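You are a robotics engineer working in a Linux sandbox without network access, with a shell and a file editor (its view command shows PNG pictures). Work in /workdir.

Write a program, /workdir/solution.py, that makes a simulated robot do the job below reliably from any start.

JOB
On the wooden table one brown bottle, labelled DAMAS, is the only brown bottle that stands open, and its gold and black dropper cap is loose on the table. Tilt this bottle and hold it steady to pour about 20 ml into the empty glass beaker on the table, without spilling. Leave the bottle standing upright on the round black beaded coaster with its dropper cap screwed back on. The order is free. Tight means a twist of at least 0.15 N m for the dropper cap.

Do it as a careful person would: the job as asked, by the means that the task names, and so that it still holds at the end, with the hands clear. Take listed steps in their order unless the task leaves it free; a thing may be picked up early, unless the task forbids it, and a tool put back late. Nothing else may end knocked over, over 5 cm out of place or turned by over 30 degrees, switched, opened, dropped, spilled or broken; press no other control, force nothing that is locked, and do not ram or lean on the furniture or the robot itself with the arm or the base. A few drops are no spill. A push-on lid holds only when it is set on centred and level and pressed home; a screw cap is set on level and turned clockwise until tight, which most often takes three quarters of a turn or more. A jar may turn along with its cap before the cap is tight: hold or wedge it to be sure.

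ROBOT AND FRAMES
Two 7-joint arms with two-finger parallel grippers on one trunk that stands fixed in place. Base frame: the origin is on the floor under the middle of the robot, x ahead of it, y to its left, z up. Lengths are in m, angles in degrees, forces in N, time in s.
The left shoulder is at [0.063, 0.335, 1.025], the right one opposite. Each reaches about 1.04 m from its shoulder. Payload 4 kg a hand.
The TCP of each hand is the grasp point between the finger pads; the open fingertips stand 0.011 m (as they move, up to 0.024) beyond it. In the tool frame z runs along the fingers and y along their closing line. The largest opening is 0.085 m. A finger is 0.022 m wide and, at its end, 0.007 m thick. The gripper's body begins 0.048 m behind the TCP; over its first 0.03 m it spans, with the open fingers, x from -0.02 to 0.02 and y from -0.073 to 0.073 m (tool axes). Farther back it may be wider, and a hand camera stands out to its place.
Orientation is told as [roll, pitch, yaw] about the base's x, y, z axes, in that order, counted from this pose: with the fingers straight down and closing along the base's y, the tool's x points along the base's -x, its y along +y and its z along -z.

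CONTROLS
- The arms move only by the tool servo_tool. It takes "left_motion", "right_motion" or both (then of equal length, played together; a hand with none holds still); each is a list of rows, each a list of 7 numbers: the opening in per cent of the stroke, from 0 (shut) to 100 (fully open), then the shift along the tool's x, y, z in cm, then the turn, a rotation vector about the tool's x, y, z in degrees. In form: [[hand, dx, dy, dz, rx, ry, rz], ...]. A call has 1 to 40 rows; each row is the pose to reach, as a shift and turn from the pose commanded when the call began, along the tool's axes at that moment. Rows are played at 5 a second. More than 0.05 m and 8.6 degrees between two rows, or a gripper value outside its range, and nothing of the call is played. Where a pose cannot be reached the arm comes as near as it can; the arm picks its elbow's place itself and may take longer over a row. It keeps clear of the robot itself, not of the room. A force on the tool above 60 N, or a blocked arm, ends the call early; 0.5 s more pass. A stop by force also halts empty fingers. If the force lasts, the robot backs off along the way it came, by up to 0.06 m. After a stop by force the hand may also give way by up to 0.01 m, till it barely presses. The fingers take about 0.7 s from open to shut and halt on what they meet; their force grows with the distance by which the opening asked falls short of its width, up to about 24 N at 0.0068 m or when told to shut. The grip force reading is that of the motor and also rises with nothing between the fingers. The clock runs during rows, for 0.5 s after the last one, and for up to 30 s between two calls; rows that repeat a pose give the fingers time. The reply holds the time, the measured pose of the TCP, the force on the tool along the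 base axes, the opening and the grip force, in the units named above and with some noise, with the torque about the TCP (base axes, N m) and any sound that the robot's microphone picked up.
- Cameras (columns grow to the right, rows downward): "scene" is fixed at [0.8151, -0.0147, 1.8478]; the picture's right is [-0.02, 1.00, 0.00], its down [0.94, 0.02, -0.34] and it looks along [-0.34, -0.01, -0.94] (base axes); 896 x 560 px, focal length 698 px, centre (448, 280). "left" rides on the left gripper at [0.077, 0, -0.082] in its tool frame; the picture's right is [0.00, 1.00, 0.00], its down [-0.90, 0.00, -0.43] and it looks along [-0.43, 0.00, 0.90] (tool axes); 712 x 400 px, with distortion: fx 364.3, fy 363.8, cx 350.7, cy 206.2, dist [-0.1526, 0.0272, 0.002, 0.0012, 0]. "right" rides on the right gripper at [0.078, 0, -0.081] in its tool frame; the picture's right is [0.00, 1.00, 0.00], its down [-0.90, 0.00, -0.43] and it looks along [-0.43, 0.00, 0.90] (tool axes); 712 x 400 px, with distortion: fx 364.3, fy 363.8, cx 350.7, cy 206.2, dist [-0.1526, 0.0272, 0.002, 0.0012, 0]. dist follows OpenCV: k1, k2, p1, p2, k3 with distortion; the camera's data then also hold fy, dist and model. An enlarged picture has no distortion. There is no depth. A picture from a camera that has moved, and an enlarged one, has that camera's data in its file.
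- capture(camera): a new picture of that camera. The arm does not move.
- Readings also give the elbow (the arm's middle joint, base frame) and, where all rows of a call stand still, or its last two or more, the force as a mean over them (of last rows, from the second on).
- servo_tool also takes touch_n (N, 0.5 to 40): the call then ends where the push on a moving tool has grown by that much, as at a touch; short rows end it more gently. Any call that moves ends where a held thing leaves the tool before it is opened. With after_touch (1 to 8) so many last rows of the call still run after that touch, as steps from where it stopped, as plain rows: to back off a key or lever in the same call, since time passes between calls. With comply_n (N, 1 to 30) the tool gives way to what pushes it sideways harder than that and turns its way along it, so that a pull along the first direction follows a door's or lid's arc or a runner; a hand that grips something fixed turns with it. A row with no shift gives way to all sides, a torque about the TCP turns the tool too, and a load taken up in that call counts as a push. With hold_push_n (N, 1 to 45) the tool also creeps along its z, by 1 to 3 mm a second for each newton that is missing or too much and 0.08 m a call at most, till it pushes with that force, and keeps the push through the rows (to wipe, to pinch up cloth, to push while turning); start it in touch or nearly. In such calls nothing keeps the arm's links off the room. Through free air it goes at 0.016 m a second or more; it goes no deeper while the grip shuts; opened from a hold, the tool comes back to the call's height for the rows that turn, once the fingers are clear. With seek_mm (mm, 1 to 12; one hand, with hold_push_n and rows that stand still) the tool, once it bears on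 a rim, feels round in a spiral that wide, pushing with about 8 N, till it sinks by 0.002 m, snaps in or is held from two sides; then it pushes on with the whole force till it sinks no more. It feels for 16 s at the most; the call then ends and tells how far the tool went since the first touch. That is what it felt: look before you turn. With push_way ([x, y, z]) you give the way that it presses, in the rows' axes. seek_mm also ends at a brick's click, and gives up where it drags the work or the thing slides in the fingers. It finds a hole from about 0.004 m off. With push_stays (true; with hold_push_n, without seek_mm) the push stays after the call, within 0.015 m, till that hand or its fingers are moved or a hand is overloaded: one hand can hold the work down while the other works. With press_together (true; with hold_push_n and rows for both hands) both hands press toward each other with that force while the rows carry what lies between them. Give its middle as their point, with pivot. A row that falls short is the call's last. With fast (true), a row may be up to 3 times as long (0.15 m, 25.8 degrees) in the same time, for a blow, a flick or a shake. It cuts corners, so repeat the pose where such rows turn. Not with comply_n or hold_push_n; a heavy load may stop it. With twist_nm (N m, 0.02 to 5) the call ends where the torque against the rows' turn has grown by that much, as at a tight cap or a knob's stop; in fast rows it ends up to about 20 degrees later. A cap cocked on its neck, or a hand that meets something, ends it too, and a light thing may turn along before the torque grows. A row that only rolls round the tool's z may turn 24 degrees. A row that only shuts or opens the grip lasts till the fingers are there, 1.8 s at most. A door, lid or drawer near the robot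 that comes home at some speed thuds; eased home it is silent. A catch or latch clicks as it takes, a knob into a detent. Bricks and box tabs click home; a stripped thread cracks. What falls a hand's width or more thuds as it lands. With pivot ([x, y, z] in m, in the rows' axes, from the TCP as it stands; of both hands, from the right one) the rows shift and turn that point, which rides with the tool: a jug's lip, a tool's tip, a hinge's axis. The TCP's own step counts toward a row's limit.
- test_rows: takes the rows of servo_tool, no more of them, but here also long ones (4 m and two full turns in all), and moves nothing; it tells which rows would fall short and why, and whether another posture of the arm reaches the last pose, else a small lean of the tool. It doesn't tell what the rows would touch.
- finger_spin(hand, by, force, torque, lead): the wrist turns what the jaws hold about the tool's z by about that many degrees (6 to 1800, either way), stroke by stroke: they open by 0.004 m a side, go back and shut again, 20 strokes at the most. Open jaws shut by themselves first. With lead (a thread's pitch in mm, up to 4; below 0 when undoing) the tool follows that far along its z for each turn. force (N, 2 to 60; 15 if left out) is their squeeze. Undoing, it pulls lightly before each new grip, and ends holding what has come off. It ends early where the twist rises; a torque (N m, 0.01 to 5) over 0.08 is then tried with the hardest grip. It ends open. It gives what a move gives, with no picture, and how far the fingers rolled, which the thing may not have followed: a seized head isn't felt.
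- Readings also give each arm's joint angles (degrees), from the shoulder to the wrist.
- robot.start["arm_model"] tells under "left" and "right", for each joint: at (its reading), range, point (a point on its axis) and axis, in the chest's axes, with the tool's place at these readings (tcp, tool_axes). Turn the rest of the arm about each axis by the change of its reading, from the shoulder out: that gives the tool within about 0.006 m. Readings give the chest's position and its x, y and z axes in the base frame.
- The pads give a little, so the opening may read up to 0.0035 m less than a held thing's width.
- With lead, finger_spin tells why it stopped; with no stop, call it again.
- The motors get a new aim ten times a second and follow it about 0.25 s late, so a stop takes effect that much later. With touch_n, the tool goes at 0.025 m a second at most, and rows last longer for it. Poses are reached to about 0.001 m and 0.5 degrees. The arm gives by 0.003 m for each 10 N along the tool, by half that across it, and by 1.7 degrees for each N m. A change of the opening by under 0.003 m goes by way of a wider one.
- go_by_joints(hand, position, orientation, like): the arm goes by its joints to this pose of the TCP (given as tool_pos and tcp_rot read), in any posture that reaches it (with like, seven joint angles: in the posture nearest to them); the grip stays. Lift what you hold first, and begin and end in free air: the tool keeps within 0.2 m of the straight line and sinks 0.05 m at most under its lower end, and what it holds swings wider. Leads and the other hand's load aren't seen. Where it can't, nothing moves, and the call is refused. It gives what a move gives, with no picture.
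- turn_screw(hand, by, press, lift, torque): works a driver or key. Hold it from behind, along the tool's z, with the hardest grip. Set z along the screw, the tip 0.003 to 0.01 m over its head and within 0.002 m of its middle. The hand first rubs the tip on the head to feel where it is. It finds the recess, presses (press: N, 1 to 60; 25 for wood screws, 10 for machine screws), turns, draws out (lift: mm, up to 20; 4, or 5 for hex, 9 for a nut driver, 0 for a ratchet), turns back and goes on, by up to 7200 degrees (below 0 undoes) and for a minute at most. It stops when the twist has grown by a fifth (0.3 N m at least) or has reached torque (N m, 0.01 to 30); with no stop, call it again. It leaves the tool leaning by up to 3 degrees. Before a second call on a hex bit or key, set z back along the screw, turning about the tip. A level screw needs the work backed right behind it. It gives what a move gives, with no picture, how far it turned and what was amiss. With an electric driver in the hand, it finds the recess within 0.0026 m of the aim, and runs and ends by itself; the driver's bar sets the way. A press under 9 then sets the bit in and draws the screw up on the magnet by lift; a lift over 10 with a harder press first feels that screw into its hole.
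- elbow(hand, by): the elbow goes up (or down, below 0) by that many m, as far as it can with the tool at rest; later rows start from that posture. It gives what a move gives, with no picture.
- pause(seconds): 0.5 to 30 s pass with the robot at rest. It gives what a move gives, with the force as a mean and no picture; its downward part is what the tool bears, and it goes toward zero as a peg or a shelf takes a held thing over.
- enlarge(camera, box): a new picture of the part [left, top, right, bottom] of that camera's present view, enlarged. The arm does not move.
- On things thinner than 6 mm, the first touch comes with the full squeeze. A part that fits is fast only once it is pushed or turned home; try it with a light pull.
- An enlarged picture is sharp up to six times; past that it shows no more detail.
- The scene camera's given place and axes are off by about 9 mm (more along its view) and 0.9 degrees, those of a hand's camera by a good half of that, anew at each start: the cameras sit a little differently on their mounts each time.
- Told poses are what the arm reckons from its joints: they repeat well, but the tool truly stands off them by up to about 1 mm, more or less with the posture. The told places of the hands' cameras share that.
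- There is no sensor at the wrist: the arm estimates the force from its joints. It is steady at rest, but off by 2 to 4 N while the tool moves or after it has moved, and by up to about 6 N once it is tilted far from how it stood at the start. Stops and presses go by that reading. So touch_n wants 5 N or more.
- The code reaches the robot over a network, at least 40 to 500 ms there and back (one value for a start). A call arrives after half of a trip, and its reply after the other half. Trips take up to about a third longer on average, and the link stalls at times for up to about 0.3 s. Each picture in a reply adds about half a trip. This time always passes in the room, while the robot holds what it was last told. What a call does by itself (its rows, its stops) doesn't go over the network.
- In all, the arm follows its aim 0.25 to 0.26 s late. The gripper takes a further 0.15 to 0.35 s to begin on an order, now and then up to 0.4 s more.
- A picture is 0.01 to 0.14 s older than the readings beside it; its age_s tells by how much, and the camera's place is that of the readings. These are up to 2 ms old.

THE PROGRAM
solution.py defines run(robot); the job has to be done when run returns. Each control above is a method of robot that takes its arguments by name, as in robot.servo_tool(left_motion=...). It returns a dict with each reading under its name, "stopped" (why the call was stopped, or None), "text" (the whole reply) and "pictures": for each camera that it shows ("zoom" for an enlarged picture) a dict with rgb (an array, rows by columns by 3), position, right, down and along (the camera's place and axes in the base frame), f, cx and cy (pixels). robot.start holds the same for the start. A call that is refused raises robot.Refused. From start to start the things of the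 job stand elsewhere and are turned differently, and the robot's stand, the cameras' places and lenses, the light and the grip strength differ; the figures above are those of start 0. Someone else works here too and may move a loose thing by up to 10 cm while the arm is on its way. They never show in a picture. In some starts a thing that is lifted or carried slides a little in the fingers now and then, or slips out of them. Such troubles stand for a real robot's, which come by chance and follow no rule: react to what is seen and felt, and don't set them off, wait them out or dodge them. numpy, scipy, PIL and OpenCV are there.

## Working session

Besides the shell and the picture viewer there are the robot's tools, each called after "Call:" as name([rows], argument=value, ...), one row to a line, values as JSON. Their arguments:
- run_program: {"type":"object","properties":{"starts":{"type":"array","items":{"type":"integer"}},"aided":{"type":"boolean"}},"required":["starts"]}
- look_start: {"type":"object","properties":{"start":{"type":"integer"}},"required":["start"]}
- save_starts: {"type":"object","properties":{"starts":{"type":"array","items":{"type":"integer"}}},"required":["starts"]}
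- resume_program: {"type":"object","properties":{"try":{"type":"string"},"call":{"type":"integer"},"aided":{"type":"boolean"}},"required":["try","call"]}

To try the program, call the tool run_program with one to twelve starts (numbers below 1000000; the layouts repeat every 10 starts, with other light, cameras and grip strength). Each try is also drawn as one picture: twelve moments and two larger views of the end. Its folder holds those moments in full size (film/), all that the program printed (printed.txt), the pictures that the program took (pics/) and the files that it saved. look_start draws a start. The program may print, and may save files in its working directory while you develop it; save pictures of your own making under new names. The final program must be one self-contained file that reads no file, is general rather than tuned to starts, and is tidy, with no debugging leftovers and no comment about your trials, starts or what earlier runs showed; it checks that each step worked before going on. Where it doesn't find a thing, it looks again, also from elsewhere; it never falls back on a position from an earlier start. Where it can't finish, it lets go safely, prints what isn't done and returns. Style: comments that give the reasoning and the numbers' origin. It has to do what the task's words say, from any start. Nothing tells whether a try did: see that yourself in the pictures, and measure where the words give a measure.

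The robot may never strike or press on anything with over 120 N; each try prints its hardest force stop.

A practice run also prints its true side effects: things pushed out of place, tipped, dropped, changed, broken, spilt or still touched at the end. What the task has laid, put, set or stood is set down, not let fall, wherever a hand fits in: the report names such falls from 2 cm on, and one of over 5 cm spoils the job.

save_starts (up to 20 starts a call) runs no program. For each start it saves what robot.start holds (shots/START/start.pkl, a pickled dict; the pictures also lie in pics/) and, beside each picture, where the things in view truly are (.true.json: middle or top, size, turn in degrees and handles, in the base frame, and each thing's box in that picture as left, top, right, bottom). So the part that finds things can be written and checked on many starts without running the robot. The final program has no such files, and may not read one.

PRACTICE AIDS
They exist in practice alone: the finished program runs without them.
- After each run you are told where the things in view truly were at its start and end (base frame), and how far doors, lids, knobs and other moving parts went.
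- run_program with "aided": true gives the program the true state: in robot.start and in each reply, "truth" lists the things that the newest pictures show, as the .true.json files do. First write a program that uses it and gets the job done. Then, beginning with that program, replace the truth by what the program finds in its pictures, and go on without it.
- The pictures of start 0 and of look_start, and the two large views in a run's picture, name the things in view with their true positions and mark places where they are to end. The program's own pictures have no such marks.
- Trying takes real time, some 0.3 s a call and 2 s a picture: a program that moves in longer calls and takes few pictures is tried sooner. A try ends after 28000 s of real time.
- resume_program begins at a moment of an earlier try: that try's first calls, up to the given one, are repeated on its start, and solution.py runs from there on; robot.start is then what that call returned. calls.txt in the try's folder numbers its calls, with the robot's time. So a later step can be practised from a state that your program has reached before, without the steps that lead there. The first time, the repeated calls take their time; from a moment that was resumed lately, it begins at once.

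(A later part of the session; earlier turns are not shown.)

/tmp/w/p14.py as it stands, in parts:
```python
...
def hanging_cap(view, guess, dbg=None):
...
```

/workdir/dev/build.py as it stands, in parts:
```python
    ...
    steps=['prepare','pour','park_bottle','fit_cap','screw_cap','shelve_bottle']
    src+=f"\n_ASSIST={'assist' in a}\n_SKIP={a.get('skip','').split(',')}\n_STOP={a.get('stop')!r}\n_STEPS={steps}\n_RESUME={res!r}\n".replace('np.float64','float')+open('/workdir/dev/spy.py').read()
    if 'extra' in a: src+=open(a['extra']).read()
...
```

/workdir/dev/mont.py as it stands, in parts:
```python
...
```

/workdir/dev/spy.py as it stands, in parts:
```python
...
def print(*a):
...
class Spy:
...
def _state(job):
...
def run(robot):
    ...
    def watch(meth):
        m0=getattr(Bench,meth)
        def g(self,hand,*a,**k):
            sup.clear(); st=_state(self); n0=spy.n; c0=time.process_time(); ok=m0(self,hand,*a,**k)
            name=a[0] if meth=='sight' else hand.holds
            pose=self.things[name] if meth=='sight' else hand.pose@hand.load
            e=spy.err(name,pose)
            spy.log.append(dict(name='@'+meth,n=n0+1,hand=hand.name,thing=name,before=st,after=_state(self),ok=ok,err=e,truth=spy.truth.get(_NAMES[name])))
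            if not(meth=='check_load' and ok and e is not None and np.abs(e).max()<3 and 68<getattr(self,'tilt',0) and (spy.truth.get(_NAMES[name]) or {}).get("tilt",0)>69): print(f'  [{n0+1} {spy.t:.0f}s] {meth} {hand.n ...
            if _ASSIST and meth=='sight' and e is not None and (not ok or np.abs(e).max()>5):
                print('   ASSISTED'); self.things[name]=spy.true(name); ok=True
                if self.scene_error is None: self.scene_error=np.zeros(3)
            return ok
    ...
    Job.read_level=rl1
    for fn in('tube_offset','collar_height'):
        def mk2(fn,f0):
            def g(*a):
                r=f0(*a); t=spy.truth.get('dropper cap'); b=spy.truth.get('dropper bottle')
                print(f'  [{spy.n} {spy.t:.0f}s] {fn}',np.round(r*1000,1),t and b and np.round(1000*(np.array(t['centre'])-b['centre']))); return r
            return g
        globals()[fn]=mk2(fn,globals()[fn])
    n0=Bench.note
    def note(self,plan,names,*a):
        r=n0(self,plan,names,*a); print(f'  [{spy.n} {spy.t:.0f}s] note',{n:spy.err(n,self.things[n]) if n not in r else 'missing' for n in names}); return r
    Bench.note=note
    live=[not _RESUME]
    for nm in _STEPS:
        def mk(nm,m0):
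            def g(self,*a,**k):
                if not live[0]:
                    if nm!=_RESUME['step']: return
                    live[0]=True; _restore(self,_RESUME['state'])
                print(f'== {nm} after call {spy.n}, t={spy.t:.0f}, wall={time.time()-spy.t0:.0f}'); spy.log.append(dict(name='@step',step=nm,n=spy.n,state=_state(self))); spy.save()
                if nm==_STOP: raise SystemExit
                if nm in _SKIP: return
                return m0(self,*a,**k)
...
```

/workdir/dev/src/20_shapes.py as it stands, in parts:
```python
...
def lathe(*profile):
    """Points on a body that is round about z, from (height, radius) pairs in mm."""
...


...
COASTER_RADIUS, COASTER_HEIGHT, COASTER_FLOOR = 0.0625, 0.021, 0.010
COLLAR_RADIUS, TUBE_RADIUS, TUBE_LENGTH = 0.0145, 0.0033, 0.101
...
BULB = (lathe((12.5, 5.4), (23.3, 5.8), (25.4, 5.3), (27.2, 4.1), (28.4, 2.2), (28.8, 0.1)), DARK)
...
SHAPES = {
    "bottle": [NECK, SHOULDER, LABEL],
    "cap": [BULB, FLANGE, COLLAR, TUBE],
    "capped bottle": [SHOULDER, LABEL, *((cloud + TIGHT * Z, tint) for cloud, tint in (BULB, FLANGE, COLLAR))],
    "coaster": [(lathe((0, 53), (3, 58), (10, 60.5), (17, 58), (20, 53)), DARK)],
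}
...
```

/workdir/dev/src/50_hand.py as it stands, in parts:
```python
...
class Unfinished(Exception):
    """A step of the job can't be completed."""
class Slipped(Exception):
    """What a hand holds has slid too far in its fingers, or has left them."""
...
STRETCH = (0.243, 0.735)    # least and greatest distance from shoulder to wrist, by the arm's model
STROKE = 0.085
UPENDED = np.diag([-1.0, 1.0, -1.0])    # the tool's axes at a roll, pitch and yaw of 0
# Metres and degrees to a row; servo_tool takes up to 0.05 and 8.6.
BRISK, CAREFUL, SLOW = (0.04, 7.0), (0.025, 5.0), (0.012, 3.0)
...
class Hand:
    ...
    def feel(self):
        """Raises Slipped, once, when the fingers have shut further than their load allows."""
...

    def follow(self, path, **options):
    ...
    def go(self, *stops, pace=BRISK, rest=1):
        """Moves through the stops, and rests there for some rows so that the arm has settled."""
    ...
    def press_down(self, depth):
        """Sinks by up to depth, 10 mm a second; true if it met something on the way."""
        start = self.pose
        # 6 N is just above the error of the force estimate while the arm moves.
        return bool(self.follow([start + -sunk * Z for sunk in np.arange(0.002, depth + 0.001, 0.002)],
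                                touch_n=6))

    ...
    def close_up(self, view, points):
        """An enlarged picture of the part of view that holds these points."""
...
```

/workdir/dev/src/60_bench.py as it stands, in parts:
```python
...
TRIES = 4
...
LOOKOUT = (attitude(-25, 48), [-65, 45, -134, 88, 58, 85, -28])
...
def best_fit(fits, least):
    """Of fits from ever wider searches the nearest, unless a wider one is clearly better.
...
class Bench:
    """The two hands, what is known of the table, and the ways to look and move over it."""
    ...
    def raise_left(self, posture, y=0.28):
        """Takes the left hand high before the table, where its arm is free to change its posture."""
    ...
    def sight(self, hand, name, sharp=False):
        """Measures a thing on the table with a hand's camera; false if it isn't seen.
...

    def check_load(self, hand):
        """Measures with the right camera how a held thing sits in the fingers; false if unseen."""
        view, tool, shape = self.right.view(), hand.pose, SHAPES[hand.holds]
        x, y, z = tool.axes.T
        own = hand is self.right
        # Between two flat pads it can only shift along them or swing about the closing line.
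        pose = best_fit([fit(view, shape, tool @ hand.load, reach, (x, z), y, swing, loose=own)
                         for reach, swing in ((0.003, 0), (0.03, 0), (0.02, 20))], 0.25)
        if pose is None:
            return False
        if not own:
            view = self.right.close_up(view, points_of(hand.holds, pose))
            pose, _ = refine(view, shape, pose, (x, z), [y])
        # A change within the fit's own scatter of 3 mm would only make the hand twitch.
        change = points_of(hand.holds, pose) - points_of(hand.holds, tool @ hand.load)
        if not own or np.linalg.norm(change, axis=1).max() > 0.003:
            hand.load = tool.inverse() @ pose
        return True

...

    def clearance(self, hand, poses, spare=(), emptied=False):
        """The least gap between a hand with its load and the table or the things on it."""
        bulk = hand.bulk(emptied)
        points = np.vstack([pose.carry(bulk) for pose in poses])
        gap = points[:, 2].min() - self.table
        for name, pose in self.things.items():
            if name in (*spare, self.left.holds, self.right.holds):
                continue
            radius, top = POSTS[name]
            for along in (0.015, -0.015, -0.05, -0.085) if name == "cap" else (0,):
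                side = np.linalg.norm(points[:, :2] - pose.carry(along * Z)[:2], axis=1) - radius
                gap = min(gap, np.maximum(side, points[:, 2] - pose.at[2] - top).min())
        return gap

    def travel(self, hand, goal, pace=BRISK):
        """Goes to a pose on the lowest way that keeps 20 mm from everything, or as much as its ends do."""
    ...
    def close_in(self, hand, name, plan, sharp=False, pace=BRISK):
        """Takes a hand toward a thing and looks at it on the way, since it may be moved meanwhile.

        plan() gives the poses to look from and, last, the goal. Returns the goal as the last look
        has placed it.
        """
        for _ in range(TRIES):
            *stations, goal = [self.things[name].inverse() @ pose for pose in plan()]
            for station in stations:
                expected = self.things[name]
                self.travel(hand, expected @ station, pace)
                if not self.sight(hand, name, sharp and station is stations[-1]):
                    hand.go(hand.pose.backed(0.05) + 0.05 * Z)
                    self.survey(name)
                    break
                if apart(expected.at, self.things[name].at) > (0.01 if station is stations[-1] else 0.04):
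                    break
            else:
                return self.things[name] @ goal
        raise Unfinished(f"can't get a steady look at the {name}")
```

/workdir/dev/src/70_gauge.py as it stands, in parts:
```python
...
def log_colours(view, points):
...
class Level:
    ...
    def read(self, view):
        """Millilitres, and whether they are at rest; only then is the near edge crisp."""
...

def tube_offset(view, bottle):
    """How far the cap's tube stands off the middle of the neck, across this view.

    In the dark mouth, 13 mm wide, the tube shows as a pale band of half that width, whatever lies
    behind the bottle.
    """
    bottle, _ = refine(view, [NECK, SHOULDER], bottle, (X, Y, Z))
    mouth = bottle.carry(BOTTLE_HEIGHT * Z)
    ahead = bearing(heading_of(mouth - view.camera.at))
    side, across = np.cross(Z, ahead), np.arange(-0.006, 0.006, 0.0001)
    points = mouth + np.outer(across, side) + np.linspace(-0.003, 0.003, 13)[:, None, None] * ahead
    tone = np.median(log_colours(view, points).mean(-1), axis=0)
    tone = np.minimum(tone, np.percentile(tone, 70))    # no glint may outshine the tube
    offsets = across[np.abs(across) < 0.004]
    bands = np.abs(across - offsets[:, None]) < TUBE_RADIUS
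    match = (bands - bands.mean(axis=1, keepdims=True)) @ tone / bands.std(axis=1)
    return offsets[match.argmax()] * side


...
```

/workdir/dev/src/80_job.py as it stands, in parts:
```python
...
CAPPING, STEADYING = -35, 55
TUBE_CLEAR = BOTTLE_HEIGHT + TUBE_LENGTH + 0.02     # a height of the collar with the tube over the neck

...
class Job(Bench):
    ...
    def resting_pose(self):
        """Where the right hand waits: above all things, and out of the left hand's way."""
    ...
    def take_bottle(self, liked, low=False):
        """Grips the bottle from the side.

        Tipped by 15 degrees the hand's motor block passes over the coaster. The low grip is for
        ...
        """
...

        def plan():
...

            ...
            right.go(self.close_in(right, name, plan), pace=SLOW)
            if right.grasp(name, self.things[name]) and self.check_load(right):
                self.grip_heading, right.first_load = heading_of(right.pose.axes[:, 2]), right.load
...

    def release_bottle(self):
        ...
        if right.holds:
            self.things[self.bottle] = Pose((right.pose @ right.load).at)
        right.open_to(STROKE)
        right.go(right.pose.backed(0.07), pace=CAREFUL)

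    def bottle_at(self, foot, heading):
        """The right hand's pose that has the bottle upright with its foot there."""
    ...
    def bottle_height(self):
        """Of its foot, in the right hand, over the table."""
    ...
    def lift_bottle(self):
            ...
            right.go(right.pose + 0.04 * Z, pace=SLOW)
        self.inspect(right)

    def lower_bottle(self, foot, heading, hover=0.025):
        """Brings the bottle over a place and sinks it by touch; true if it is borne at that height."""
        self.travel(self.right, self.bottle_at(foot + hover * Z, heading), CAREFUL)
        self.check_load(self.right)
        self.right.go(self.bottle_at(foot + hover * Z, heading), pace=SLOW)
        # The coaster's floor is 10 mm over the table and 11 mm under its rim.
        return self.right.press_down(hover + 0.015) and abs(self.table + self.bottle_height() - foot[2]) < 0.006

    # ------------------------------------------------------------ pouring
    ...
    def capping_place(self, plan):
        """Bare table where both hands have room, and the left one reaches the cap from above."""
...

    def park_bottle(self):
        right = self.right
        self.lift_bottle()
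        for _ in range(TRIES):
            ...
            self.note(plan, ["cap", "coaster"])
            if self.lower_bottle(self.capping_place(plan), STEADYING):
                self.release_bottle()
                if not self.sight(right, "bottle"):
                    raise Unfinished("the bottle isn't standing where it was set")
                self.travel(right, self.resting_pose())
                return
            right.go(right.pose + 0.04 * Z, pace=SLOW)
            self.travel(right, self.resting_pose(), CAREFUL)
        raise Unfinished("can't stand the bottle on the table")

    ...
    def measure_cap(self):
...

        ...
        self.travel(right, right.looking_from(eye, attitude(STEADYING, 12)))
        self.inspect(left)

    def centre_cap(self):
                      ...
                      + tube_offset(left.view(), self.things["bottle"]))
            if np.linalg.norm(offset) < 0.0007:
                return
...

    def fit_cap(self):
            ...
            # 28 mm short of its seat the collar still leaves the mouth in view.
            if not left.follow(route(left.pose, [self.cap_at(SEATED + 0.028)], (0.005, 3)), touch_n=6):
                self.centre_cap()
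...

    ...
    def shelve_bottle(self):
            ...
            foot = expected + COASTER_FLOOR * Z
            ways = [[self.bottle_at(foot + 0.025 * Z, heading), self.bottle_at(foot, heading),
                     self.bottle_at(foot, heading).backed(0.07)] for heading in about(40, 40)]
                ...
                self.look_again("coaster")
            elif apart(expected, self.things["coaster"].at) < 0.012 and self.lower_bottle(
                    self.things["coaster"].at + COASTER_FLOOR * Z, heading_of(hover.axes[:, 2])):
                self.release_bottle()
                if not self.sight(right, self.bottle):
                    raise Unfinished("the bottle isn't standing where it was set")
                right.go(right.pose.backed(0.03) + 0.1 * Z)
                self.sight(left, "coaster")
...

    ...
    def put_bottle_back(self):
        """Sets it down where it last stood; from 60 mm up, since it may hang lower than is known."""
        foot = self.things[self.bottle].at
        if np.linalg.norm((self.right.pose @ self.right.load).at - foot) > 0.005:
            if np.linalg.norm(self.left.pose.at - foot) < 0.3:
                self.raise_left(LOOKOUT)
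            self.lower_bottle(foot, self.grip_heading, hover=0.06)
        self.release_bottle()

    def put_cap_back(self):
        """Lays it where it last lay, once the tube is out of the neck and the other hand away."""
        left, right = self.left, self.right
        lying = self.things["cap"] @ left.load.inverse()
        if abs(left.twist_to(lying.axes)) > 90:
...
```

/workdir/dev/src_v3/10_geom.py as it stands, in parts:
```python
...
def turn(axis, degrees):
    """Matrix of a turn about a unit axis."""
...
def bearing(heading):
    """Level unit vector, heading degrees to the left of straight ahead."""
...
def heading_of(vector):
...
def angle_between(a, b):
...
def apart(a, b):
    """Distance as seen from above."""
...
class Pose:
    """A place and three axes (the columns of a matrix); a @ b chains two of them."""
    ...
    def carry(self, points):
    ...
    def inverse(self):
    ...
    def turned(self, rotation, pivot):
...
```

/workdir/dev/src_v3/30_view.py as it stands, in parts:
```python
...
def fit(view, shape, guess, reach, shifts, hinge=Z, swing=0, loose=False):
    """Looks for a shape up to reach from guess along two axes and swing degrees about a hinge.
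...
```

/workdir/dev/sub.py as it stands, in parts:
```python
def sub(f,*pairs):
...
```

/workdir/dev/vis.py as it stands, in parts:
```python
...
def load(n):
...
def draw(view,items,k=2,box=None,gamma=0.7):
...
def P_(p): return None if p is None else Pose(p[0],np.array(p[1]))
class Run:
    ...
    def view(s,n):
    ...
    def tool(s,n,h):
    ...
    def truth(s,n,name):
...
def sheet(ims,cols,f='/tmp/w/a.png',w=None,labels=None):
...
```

```bash
cd /workdir; for s in 24 35 41; do echo "--- $s"; sed -n 1,22p runs/015_start$s/spy.txt | cut -c1-330; done; cat runs/015_start35/printed.txt
```

```text
--- 24
== prepare after call 0, t=0, wall=0
  [1 0s] note {'bottle': array([ 10. , -12. ,   0.5]), 'beaker': array([ 5. , -8. , -0.5]), 'coaster': array([12. , -9. , -0.5]), 'cap': array([  8.7, -10.1,  -0.5])}
== pour after call 5, t=15, wall=29
== park_bottle after call 5, t=15, wall=29
  [8 19s] sight right bottle True err [-0.  -1.4 -0.7] sup [[0.45, 0.84, 0.54], [0.45, 0.84, 0.54], [0.45, 0.84, 0.54]] at [0.676  0.0726 0.9388]  cpu 0.16
  [10 22s] sight right bottle True err [ 0.1 -1.3 -0.7] sup [[0.7, 0.82, 0.56], [0.7, 0.82, 0.56], [0.7, 0.82, 0.56]] at [0.6761 0.0727 0.9388]  cpu 0.18
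  [13 27s] check_load right bottle True err [ 0.4 -1.6 -0.7] sup [[0.48, 0.62, 0.39], [0.48, 0.62, 0.39], [0.48, 0.75, 0.11]] at [0.6764 0.0724 0.9388] lean 0.0/0 cpu 0.59
  [15 31s] check_load right bottle True err [ 1.   0.1 -3.8] sup [[0.04, 0.06, 0.09], [0.39, 0.38, 0.31], [0.16, 0.13, 0.29]] at [0.6868 0.0811 0.9367] lean 0.2/2 cpu 0.55
Trying again, as the bottle has slipped in the right hand.
  [17 35s] check_load right bottle True err [-0.5 -2.  -3. ] sup [[0.3, 0.43, 0.38], [0.3, 0.44, 0.39], [0.03, 0.53, 0.49]] at [0.6743 0.0711 0.9935] lean 0.2/3 cpu 0.43
   stop 20 stopped in row 13 (right hand): the force on the tool change 
== park_bottle after call 23, t=51, wall=107
  [26 54s] sight right bottle True err [ 2.6  0.3 -2.1] sup [[0.73, 0.72, 0.31], [0.72, 0.75, 0.31], [0.72, 0.73, 0.29]] at [0.6816 0.0763 0.9374]  cpu 0.14
  [28 56s] sight right bottle True err [ 2.  -0.6 -2.1] sup [[0.62, 0.61, 0.21], [0.62, 0.61, 0.21], [0.62, 0.61, 0.21]] at [0.681  0.0754 0.9374]  cpu 0.21
  [31 62s] check_load right bottle True err [ 1.2  0.1 -2.1] sup [[0.48, 0.6, 0.35], [0.48, 0.6, 0.37], [0.48, 0.71, 0.11]] at [0.6812 0.0751 0.9374] lean 0.0/0 cpu 0.66
  [33 66s] check_load right bottle True err [ 1.3  0.2 -2.5] sup [[0.48, 0.61, 0.41], [0.49, 0.61, 0.4], [0.49, 0.73, 0.08]] at [0.6813 0.0752 0.977 ] lean 0.1/0 cpu 0.64
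  [37 83s] note {'cap': array([ -5.4, -21. ,  -1.7]), 'coaster': 'missing'}
  [39 88s] check_load right bottle True err [-0.9 -2.5 -1.7] sup [[0.19, 0.55, 0.28], [0.4, 0.4, 0.33], [0.43, 0.48, 0.21]] at [0.6467 0.2964 0.9608] lean 0.4/3 cpu 0.59
   stop 41 stopped in row 16 (right hand): the force on the tool change 
  [45 100s] sight right bottle True err [-0.7 -2.8  0.9] sup [[0.4, 0.56, 0.41], [0.4, 0.56, 0.4], [0.4, 0.56, 0.41]] at [0.6523 0.3022 0.9404]  cpu 0.19
== fit_cap after call 46, t=104, wall=220
  [49 109s] sight left cap True err [-0.2 -0.4 -1.7] sup [[0.75, 0.65, 0.3, 0.01], [0.75, 0.64, 0.31, 0.01], [0.75, 0.72, 0.48, 0.68]] at [0.69   0.1595 0.9533]  cpu 0.68
--- 35
== prepare after call 0, t=0, wall=0
  [1 0s] note {'bottle': array([ 13. , -11. ,   0.5]), 'beaker': array([  7. , -12. ,  -0.5]), 'coaster': array([11. , -9. , -0.5]), 'cap': array([  9.8, -10. ,  -0.5])}
== pour after call 5, t=14, wall=20
== park_bottle after call 5, t=14, wall=20
  [8 20s] sight right bottle True err [-0.  -0.1  1.1] sup [[0.61, 0.83, 0.68], [0.61, 0.85, 0.68], [0.61, 0.85, 0.68]] at [0.638  0.1499 0.9406]  cpu 0.14
  [10 22s] sight right bottle True err [-0.  -0.   1.1] sup [[0.64, 0.82, 0.61], [0.64, 0.82, 0.61], [0.65, 0.82, 0.61]] at [0.638  0.15   0.9406]  cpu 0.17
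  [13 27s] check_load right bottle True err [-0.   0.1  1.1] sup [[0.48, 0.57, 0.49], [0.46, 0.57, 0.49], [0.5, 0.75, 0.22]] at [0.638  0.1501 0.9406] lean 0.0/0 cpu 0.63
  [15 31s] check_load right bottle False err [ 1.2 -0.2 40.8] sup [[0.05, 0.03, 0.15], [0.03, 0.21, 0.3], [0.28, 0.19, 0.2]] at [0.6379 0.1507 0.9813] lean 0.2/0 cpu 0.56
Trying again, as the bottle has slipped in the right hand.
  [17 34s] check_load right bottle True err [ 3.5 -1.  23.1] sup [[0.08, 0.02, 0.15], [0.15, 0.25, 0.28], [0.16, 0.38, 0.38]] at [0.6626 0.1451 0.9857] lean 20.7/1 cpu 0.58
Not done: standing the bottle down, setting the cap on, screwing it tight, standing the bottle on the coaster. The reason: the right hand can't get to [0.643 0.149 1.085] (None).
   stop 22 stopped in row 14 (right hand): the force on the tool change 
== end after call 24, t=48, wall=93, began 20:26:15
--- 41
== prepare after call 0, t=0, wall=0
  [1 0s] note {'bottle': array([ 1. , 23. ,  0.5]), 'beaker': array([ 0. , 25. , -0.5]), 'coaster': array([ 2. , 26. , -0.5]), 'cap': array([-3.2, 24. , -0.5])}
== pour after call 5, t=14, wall=22
== park_bottle after call 5, t=14, wall=22
  [8 18s] sight right bottle True err [-0.2 -0.5  0.9] sup [[0.07, 0.15, 0.1], [0.7, 0.82, 0.68], [0.7, 0.82, 0.68]] at [0.6668 0.1715 0.9404]  cpu 0.16
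  [10 20s] sight right bottle True err [-0.2 -0.5  0.9] sup [[0.68, 0.76, 0.62], [0.68, 0.76, 0.62], [0.68, 0.76, 0.62]] at [0.6668 0.1715 0.9404]  cpu 0.20
  [13 26s] check_load right bottle True err [-0.2 -0.5  0.9] sup [[0.56, 0.6, 0.39], [0.55, 0.61, 0.39], [0.58, 0.65, 0.23]] at [0.6668 0.1715 0.9404] lean 0.0/0 cpu 0.59
  [15 29s] check_load right bottle True err [ 5.2  1.2 -4.9] sup [[0.05, 0.05, 0.14], [0.43, 0.35, 0.21], [0.07, 0.45, 0.48]] at [0.6721 0.1742 0.9476] lean 0.1/0 cpu 0.57
Trying again, as the bottle has slipped in the right hand.
  [17 32s] check_load right bottle True err [ 2.   0.5 -0.9] sup [[0.32, 0.7, 0.2], [0.31, 0.7, 0.18], [0.07, 0.47, 0.47]] at [0.6633 0.1706 1.0046] lean 0.3/0 cpu 0.47
   stop 20 stopped in row 13 (right hand): the force on the tool change 
== park_bottle after call 23, t=46, wall=112
  [26 49s] sight right bottle True err [ 2.2  0.7 -1. ] sup [[0.7, 0.63, 0.54], [0.7, 0.63, 0.54], [0.7, 0.63, 0.54]] at [0.6672 0.1707 0.9385]  cpu 0.14
  [28 51s] sight right bottle True err [ 1.9  1.2 -1. ] sup [[0.36, 0.48, 0.28], [0.36, 0.48, 0.28], [0.36, 0.48, 0.27]] at [0.6669 0.1712 0.9385]  cpu 0.18
  [31 56s] check_load right bottle True err [ 2.  -0.1 -1. ] sup [[0.55, 0.59, 0.4], [0.55, 0.59, 0.4], [0.56, 0.68, 0.19]] at [0.667  0.1709 0.9385] lean 0.0/0 cpu 0.57
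  [33 59s] check_load right bottle True err [ 2.  -0.1 -1.3] sup [[0.52, 0.61, 0.39], [0.52, 0.61, 0.39], [0.52, 0.62, 0.39]] at [0.667  0.1709 0.9782] lean 0.0/0 cpu 0.58
  [37 72s] note {'cap': 'missing', 'coaster': 'missing'}
  [39 76s] check_load right bottle True err [ 1.6  1.3 -0.9] sup [[0.49, 0.64, 0.46], [0.49, 0.64, 0.46], [0.48, 0.47, 0.29]] at [0.6007 0.2505 0.9656] lean 0.2/0 cpu 0.63
   stop 41 stopped in row 18 (right hand): the force on the tool change 
  [45 87s] sight right bottle True err [ 1.5  1.1 -1. ] sup [[0.71, 0.57, 0.28], [0.71, 0.57, 0.28], [0.72, 0.57, 0.28]] at [0.5995 0.2501 0.9385]  cpu 0.19
== fit_cap after call 46, t=91, wall=193
  [49 95s] sight left cap True err [-0.2  0.4 -0.1] sup [[0.74, 0.76, 0.23, 0.62], [0.74, 0.76, 0.22, 0.62], [0.74, 0.76, 0.22, 0.62]] at [0.64   0.1103 0.9549]  cpu 0.68
Trying again, as the bottle has slipped in the right hand.
Not done: standing the bottle down, setting the cap on, screwing it tight, standing the bottle on the coaster. The reason: the right hand can't get to [0.643 0.149 1.085] (None).
== end after call 24, t=48, wall=93, began 20:26:15
```

```bash
cd /workdir; cat > /tmp/w/q1.py <<'E'
exec(open('/workdir/dev/vis.py').read())
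ims=[];lab=[]
for s in (24,35,41):
    R=Run(f'015_start{s}')
    ev=[e for e in R.events if e['name']=='@check_load' and e['hand']=='right'][:3]
    for e in ev:
        n=e['n']; T=R.tool(n,'right'); v=R.view(n); g=T@P_(e['after']['hands']['right']['load'])
        ims.append(draw(v,[(SHAPES['bottle'],g,(0,255,0))],k=1,gamma=0.8)); lab.append(f"{s}:{n} {e['err']}")
sheet(ims,3,labels=lab)
E
python3 /tmp/w/q1.py
```

```text
(no output)
```

View /tmp/w/a.png

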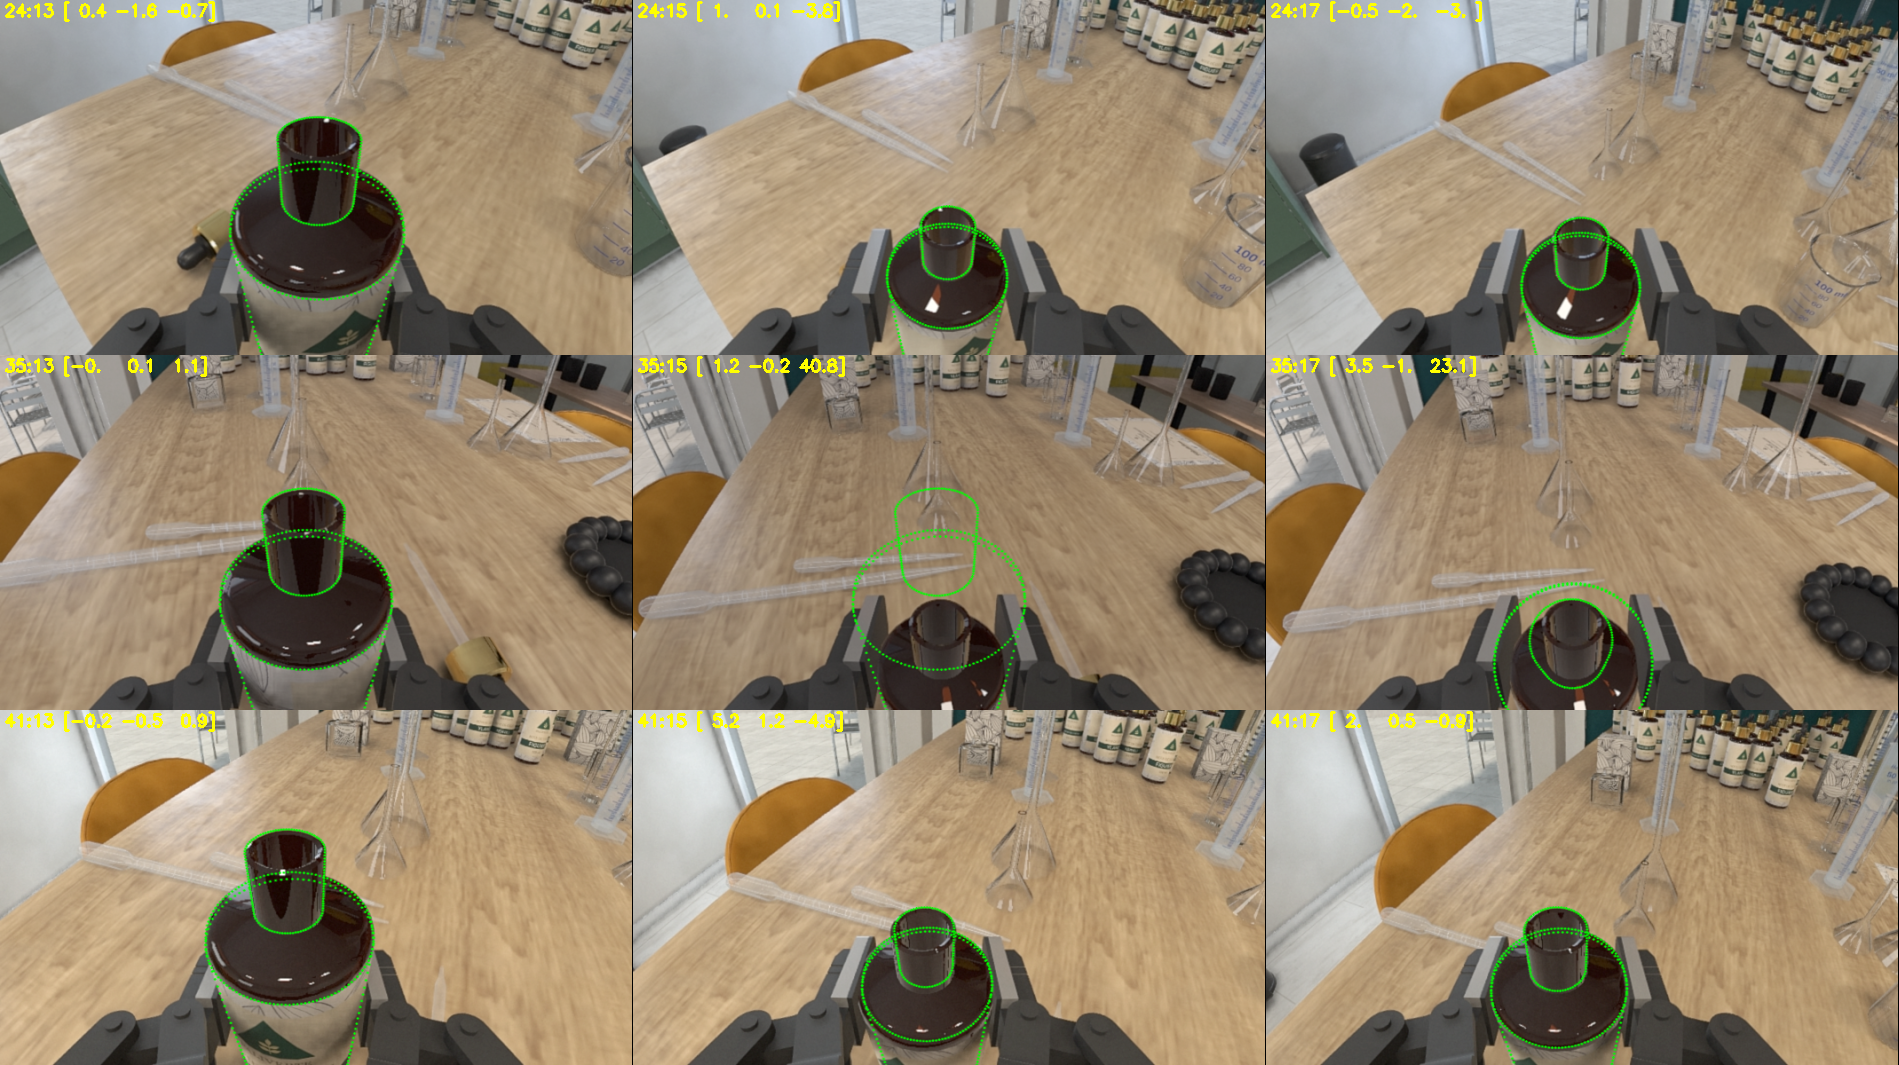

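```bash
cd /workdir; cat > /tmp/w/q2.py <<'E'
exec(open('/workdir/dev/vis.py').read())
for d in sorted(glob.glob('runs/01[2-5]_*')):
    try: R=Run(d[5:])
    except Exception as e: print(d,'x'); continue
    out=[]
    for e in R.events:
        if e['name']=='@check_load' and e['hand']=='right' and e['truth']:
            T=R.tool(e['n'],'right'); st=e['before']['hands']['right']; 
            fl=T@P_(st['first_load']); lean=angle_between(fl.axes[:,2],Z)
            sl=1e3*(np.array(e['truth']['centre'])-fl.carry(0.0635*Z))@T.axes
            if abs(lean-e['truth']['tilt'])>2.5 or np.abs(sl).max()>5: out.append(f"{e['n']}:{lean:.0f}/{e['truth']['tilt']} {sl.round()}")
    if out: print(d[5:],out[:5])
E
python3 /tmp/w/q2.py; python3 /tmp/w/p14.py | head -16
```

```text
24 63 sup 0.76 band 0.057 other 0.029 err [ 0.6 -0.  -1.2] lean 0.4 0 [0.5 0.5]
28 45 sup 0.82 band 0.058 other 0.021 err [0.  0.4 0.2] lean 0.0 0 [0.2 0.4]
28 66 sup 0.72 band 0.059 other 0.023 err [-0.1 -0.6  0.4] lean 0.2 0 [0.7 0.4]
34 45 sup 0.86 band 0.048 other 0.026 err [0.3 1.  0. ] lean 0.2 0 [0.8 0.4]
36 69 sup 0.73 band 0.034 other 0.020 err [ 0.7 -0.2  0.2] lean 0.7 1 [0.3 0.3]
37 45 sup 0.69 band 0.055 other 0.023 err [-1.8 -1.   0.1] lean 2.5 3 [0.8 0.4]
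37 66 sup 0.70 band 0.048 other 0.029 err [-1.3 -1.8  0.6] lean 2.4 2 [0.5 0.8]
38 45 sup 0.68 band 0.058 other 0.020 err [-0.3  0.5 -0.1] lean 0.3 0 [0.3 0.3]
39 45 sup 0.73 band 0.051 other 0.025 err [-1.   0.2  1.3] lean 0.3 0 [0.4 0.6]
40 45 sup 0.85 band 0.057 other 0.021 err [0.7 0.9 1.1] lean 0.5 1 [0.3 0.4]
41 63 sup 0.82 band 0.031 other 0.028 err [ 0.2  0.3 -0.4] lean 0.9 1 [0.2 0.5]
41 84 sup 0.79 band 0.033 other 0.024 err [-0.2  0.5 -0.7] lean 1.4 1 [0.3 0.4]
42 45 sup 0.74 band 0.042 other 0.031 err [-0.6  0.1  0.3] lean 0.6 1 [0.9 0.2]
43 45 sup 0.72 band 0.039 other 0.023 err [-1.2  0.   1.9] lean 0.3 1 [0.4 0.7]
touch forces
014_start20 r88:1.3 l127:1.4 r147:6.6Traceback (most recent call last):
  File "/tmp/w/q2.py", line 9, in <module>
    fl=T@P_(st['first_load']); lean=angle_between(fl.axes[:,2],Z)
            ~~^^^^^^^^^^^^^^
KeyError: 'first_load'
```

```bash
cd /workdir; sed -i "s/st\['first_load'\]/st.get('first_load') or st['load']/" /tmp/w/q2.py; python3 /tmp/w/q2.py; grep -l "Trying again" runs/01[2-5]*/printed.txt | while read f; do echo $f $(grep -c "Trying again" $f) $(grep "Trying again" $f | cut -c22-32); done
```

```text
013_start17 ['17:0/0 [-21.   1.   5.]']
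014_start24 ['85:0/3 [-5. -1.  0.]']
014_start27 ['96:0/3 [ 1.  2. -1.]']
014_start33 ['86:0/3 [-6. -0.  1.]', '93:5/1 [-8. -1.  2.]']
015_start24 ['15:0/2 [-35.  -1.  22.]', '17:0/3 [-40.  -1.  24.]', '39:0/3 [-2. -1. -1.]']
015_start35 ['15:0/0 [-40.  -0.   9.]', '17:0/1 [-39.  -0.  10.]']
015_start41 ['15:0/0 [-26.  -1.   8.]', '17:0/0 [-27.  -0.   7.]']
runs/014_start24/printed.txt 2 cap has sli cap has sli
runs/014_start26/printed.txt 1 bottle has
runs/015_start24/printed.txt 1 bottle has
runs/015_start35/printed.txt 1 bottle has
runs/015_start36/printed.txt 1 bottle has
runs/015_start41/printed.txt 1 bottle has
```

```bash
cd /workdir; cp -r dev/src dev/src_v4; cat > /tmp/w/ed1.py <<'E'
import sys; sys.path.insert(0,'/workdir/dev')
from sub import sub
s=open('/workdir/dev/src/60_bench.py').read()
a=s.index('    def check_load(self, hand):'); b=s.index('    def clearance(self')
s=s[:a]+'''    def check_load(self):
        """Measures with the right camera how the bottle sits in that hand; false if it isn't seen."""
        right = self.right
        view, tool = right.view(), right.pose
        expected = tool @ right.load
        # Between two flat pads it can only slide along them, by 50 mm at most before it is out.
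        pose = best_fit([fit(view, SHAPES[right.holds], expected, reach, tool.axes.T[[0, 2]], loose=True)
                         for reach in (0.003, 0.02, 0.05)], 0.25)
        # A change within the fit's own scatter of 3 mm would only make the hand twitch.
        if pose is not None and np.linalg.norm(pose.at - expected.at) > 0.003:
            right.load = tool.inverse() @ pose
        return pose is not None

    def inspect(self):
        """Follows a small slide of the bottle, and raises Slipped for one that spoils the grip."""
        right = self.right
        right.feel()
        if not self.check_load() or np.linalg.norm(right.load.at - right.first_load.at) > 0.012:
            raise Slipped(right)

'''+s[b:]
open('/workdir/dev/src/60_bench.py','w').write(s)
sub('70_gauge.py',('def tube_offset(view, bottle):','''def hanging_cap(view, guess):
    """The held cap's pose, from a close side view; None if its bulb isn't within 12 mm of a guess.

    The fingers hide the collar. The dark bulb gives the place, and the faint tube the swing about it.
    """
    ahead = bearing(heading_of(guess.at - view.camera.at))
    side = np.cross(Z, ahead)
    cap, support = fit(view, [BULB], guess, 0.012, (side, Z))
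    if support[0] < 0.4:
        return None
    bulb, swings = cap.carry(0.022 * Z), np.arange(-15, 15.1, 0.2)
    tube = cap.carry(np.outer(np.linspace(-0.032, -0.087, 56), Z))
    tubes = np.array([(tube - bulb) @ turn(ahead, swing).T + bulb for swing in swings])
    steps = []
    for way in (side, -side):
        inside, outside = (log_colours(view, tubes + (TUBE_RADIUS + gap) * way) for gap in (-0.0007, 0.0007))
        steps.append((inside - outside).reshape(len(swings), 7, 8, 3).mean(axis=2))
    # Each stretch of the tube differs from both its sides in the same sense, as no single edge does.
    band = np.minimum(np.abs(np.median([*steps, 0 * steps[0]], axis=0)), 0.06).max(axis=2).mean(axis=1)
    # In doubt the smaller swing is the likelier one.
    score = np.convolve(band, np.ones(3) / 3, "same") - 0.0007 * np.abs(swings)
    return cap.turned(turn(ahead, swings[score.argmax()]), bulb)


def tube_offset(view, bottle):'''))
s=open('/workdir/dev/src/80_job.py').read()
s=s.replace('self.inspect(right)','self.inspect()').replace('self.check_load(right)','self.check_load()').replace('self.check_load(self.right)','self.check_load()')
open('/workdir/dev/src/80_job.py','w').write(s)
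sub('80_job.py',
('''        self.inspect(left)
''','''        left.feel()
        guess = left.pose @ left.load
        cap = hanging_cap(right.close_up(right.view(), guess.carry(lathe((-105, 20), (40, 20)))), guess)
        if cap is None:
            raise Slipped(left)
        left.load = left.pose.inverse() @ cap
'''),
('''            self.things[self.bottle] = Pose((right.pose @ right.load).at)
''','''            # The pictures tell its height less well than what it stands on does.
            self.things[self.bottle].at[:2] = (right.pose @ right.load).at[:2]
'''),
('''    def lower_bottle(self, foot, heading, hover=0.025):
        """Brings the bottle over a place and sinks it by touch; true if it is borne at that height."""
        self.travel(self.right, self.bottle_at(foot + hover * Z, heading), CAREFUL)
        self.check_load()
        self.right.go(self.bottle_at(foot + hover * Z, heading), pace=SLOW)
        # The coaster's floor is 10 mm over the table and 11 mm under its rim.
        return self.right.press_down(hover + 0.015) and abs(self.table + self.bottle_height() - foot[2]) < 0.006
''','''    def stand_bottle(self, foot, heading):
        """Sinks the bottle onto a place by touch, and lets go only if it is borne at that height."""
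        right, over = self.right, foot + HOVER * Z
        self.travel(right, self.bottle_at(over, heading), CAREFUL)
        self.inspect()
        right.go(self.bottle_at(over, heading), pace=SLOW)
        # The coaster's floor is 10 mm over the table and 11 mm under its rim.
        if not right.press_down(HOVER + 0.015) or abs(self.table + self.bottle_height() - foot[2]) > 0.006:
            right.go(self.bottle_at(over, heading), pace=SLOW)
            return False
        self.things[self.bottle] = Pose(foot)
        self.release_bottle()
        if not self.sight(right, self.bottle):
            raise Unfinished("the bottle isn't standing where it was set")
        return True
'''),
('''            if self.lower_bottle(self.capping_place(plan), STEADYING):
                self.release_bottle()
                if not self.sight(right, "bottle"):
                    raise Unfinished("the bottle isn't standing where it was set")
                self.travel(right, self.resting_pose())
                return
            right.go(right.pose + 0.04 * Z, pace=SLOW)
            self.travel(right, self.resting_pose(), CAREFUL)
''','''            standing = self.stand_bottle(self.capping_place(plan), STEADYING)
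            self.travel(self.right, self.resting_pose(), BRISK if standing else CAREFUL)
            if standing:
                return
'''),
('''    def park_bottle(self):
        right = self.right
''','''    def park_bottle(self):
'''),
('''            ways = [[self.bottle_at(foot + 0.025 * Z, heading),''','''            ways = [[self.bottle_at(foot + HOVER * Z, heading),'''),
('''< 0.012 and self.lower_bottle(
                    self.things["coaster"].at + COASTER_FLOOR * Z, heading_of(hover.axes[:, 2])):
                self.release_bottle()
                if not self.sight(right, self.bottle):
                    raise Unfinished("the bottle isn't standing where it was set")
''','''< 0.012 and self.stand_bottle(
                    self.things["coaster"].at + COASTER_FLOOR * Z, heading_of(hover.axes[:, 2])):
'''),
('''        """Sets it down where it last stood; from 60 mm up, since it may hang lower than is known."""
        foot = self.things[self.bottle].at
        if np.linalg.norm((self.right.pose @ self.right.load).at - foot) > 0.005:
            if np.linalg.norm(self.left.pose.at - foot) < 0.3:
                self.raise_left(LOOKOUT)
            self.lower_bottle(foot, self.grip_heading, hover=0.06)
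        self.release_bottle()
''','''        """Sets it down where it last stood; from 60 mm up, since it may hang lower than is known."""
        right, foot = self.right, self.things[self.bottle].at
        if apart((right.pose @ right.load).at, foot) > 0.02:
            if np.linalg.norm(self.left.pose.at - foot) < 0.3:
                self.raise_left(LOOKOUT)
            right.go(right.pose + 0.04 * Z, pace=SLOW, rest=0)
            self.travel(right, self.bottle_at(foot + 0.06 * Z, self.grip_heading), CAREFUL)
        # The second push makes sure that the first didn't end on noise in the force.
        for _ in range(2):
            right.press_down(self.bottle_height() + 0.02)
        self.release_bottle()
'''),
('''        for _ in range(TRIES):
            offset = (tube_offset''','''        for _ in range(TRIES):
            offset = (tube_offset'''),
('< 0.0007:','< 0.001:'),
('(0.005, 3)), touch_n=6):','(0.005, 3)), touch_n=TOUCH):'),
('''TUBE_CLEAR = BOTTLE''','''HOVER = 0.025       # over the place where the bottle is to stand, and so over the coaster's rim
TUBE_CLEAR = BOTTLE'''),
)
sub('50_hand.py',('''        # 6 N is just above the error of the force estimate while the arm moves.
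        return bool(self.follow([start + -sunk * Z for sunk in np.arange(0.002, depth + 0.001, 0.002)],
                                touch_n=6))''','''        return bool(self.follow([start + -sunk * Z for sunk in np.arange(0.002, depth + 0.001, 0.002)],
                                touch_n=TOUCH))'''),
('''STROKE = 0.085
''','''STROKE = 0.085
TOUCH = 8                   # N; the force estimate is off by up to 6 while the arm moves
'''))
sub('/workdir/dev/spy.py',
('''        def g(self,hand,*a,**k):
            sup.clear(); st=_state(self); n0=spy.n; c0=time.process_time(); ok=m0(self,hand,*a,**k)
''','''        def g(self,*a,**k):
            sup.clear(); st=_state(self); n0=spy.n; c0=time.process_time(); ok=m0(self,*a,**k)
            hand,a=(a[0],a[1:]) if meth=='sight' else (self.right,a)
'''),
('''    n0=Bench.note
''','''    hc0=hanging_cap
    def hc1(v,g):
        r=hc0(v,g); print(f'  [{spy.n} {spy.t:.0f}s] hanging_cap',r and (spy.err('cap',r),round(angle_between(r.axes[:,2],Z),1)),(spy.truth.get('dropper cap') or {}).get('tilt')); return r
    globals()['hanging_cap']=hc1
    n0=Bench.note
'''))
E
python3 /tmp/w/ed1.py && python3 dev/build.py && grep -n "first_load\|hinge\|swing" dev/src/*.py | cut -c1-170
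cat > /tmp/w/q3.py <<'E'
exec(open('/workdir/dev/vis.py').read())
rows=[]
for d in sorted(glob.glob('runs/01[3-5]_*')):
    R=Run(d[5:]); out=[]; k=0
    for e in R.events:
        if e['name']=='@check_load' and e['hand']=='right' and e['truth']:
            k+=1
            if k>3 and k%3: continue
            n=e['n']; T=R.tool(n,'right'); st=e['before']['hands']['right']; v=R.view(n); ex=T@P_(st['load'])
            t0=time.time(); fs=[fit(v,SHAPES[st['holds']],ex,r,T.axes.T[[0,2]],loose=True) for r in(0.003,0.02,0.05)]
            p=best_fit(fs,0.25)
            err=None if p is None else 1e3*(p.carry(0.0635*Z)-e['truth']['centre'])
            rows.append((d[5:],n,err,[round(s.mean(),2) for _,s in fs],time.time()-t0))
for r in rows:
    if r[2] is None or np.abs(r[2]).max()>3.5 or max(r[3])<0.35: print(r)
print(len(rows),np.mean([r[4] for r in rows]))
E
python3 /tmp/w/q3.py
```

```text
1521 lines
dev/src/10_geom.py:69:        swing = Rotation.from_matrix(other.axes @ self.axes.T).as_rotvec()
dev/src/10_geom.py:71:                    Rotation.from_rotvec(part * swing).as_matrix() @ self.axes)
dev/src/30_view.py:144:def fit(view, shape, guess, reach, shifts, hinge=Z, swing=0, loose=False):
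dev/src/30_view.py:145:    """Looks for a shape up to reach from guess along two axes and swing degrees about a hinge.
dev/src/30_view.py:153:        angles = np.arange(-(swing // notch), swing // notch + 1) * notch
dev/src/30_view.py:154:        guess, _ = max((search(view, shape, guess.turned(turn(hinge, angle), pivot),
dev/src/30_view.py:158:            return refine(view, shape, guess, (X, Y, Z) if loose else shifts, [hinge] if swing else [])
dev/src/30_view.py:160:        reach, swing, notch = 2 * pitch, min(swing, notch), notch / 2
dev/src/50_hand.py:58:        self.first_load, self.grip_width = None, 0.0    # how that was when the fingers shut
dev/src/50_hand.py:141:        """The roll that leaves only a swing to these axes, the way that the last joint allows."""
dev/src/50_hand.py:164:        self.first_load = self.load = Pose(load.at * [1, 0, 1], load.axes)    # the fingers centre it
dev/src/60_bench.py:83:        swing = 16 if name == "cap" else 0
dev/src/60_bench.py:86:        pose = best_fit([fit(view, shape, self.things[name], reach, (X, Y), Z, swing)
dev/src/60_bench.py:92:            pose, _ = refine(view, shape, pose, (X, Y), [Z] if swing else [])
dev/src/60_bench.py:119:        if not self.check_load() or np.linalg.norm(right.load.at - right.first_load.at) > 0.012:
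dev/src/70_gauge.py:101:    The fingers hide the collar. The dark bulb gives the place, and the faint tube the swing about it.
dev/src/70_gauge.py:108:    bulb, swings = cap.carry(0.022 * Z), np.arange(-15, 15.1, 0.2)
dev/src/70_gauge.py:110:    tubes = np.array([(tube - bulb) @ turn(ahead, swing).T + bulb for swing in swings])
dev/src/70_gauge.py:114:        steps.append((inside - outside).reshape(len(swings), 7, 8, 3).mean(axis=2))
dev/src/70_gauge.py:117:    # In doubt the smaller swing is the likelier one.
dev/src/70_gauge.py:118:    score = np.convolve(band, np.ones(3) / 3, "same") - 0.0007 * np.abs(swings)
dev/src/70_gauge.py:119:    return cap.turned(turn(ahead, swings[score.argmax()]), bulb)
dev/src/80_job.py:81:                self.grip_heading, right.first_load = heading_of(right.pose.axes[:, 2]), right.load
('013_start14', 17, array([0.0872, 3.8624, 0.195 ]), [np.float64(0.43), np.float64(0.43), np.float64(0.43)], 0.20552349090576172)
('013_start19', 15, array([0.6983, 1.1211, 0.4784]), [np.float64(0.34), np.float64(0.34), np.float64(0.17)], 0.16202759742736816)
('013_start19', 17, array([0.6757, 0.6499, 0.4068]), [np.float64(0.31), np.float64(0.31), np.float64(0.16)], 0.16010808944702148)
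('013_start19', 22, array([ 0.9038, -0.064 , -1.2354]), [np.float64(0.29), np.float64(0.29), np.float64(0.22)], 0.17083382606506348)
('015_start24', 15, array([ 3.7601,  2.2096, -5.7965]), [np.float64(0.06), np.float64(0.19), np.float64(0.27)], 0.16722345352172852)
172 0.18186392340549204
```

```bash
cd /workdir; cat > /tmp/w/q4.py <<'E'
exec(open('/workdir/dev/vis.py').read())
ims=[];lab=[]
for s,ns in (('013_start19',(13,15,22)),('015_start35',(15,17)),('015_start24',(15,))):
    R=Run(s)
    for e in R.events:
        if e['name']=='@check_load' and e['n'] in ns:
            n=e['n']; T=R.tool(n,'right'); st=e['before']['hands']['right']; v=R.view(n); ex=T@P_(st['load'])
            fs=[fit(v,SHAPES[st['holds']],ex,r,T.axes.T[[0,2]],loose=True) for r in(0.003,0.02,0.05)]
            p=best_fit(fs,0.2)
            ims.append(draw(v,[(SHAPES['bottle'],p,(0,255,0))],k=2,gamma=0.8)[200:,400:1100]); lab.append(f"{s}:{n} {max(x.mean() for _,x in fs):.2f}")
sheet(ims,3,labels=lab)
E
python3 /tmp/w/q4.py
```

```text
(no output)
```

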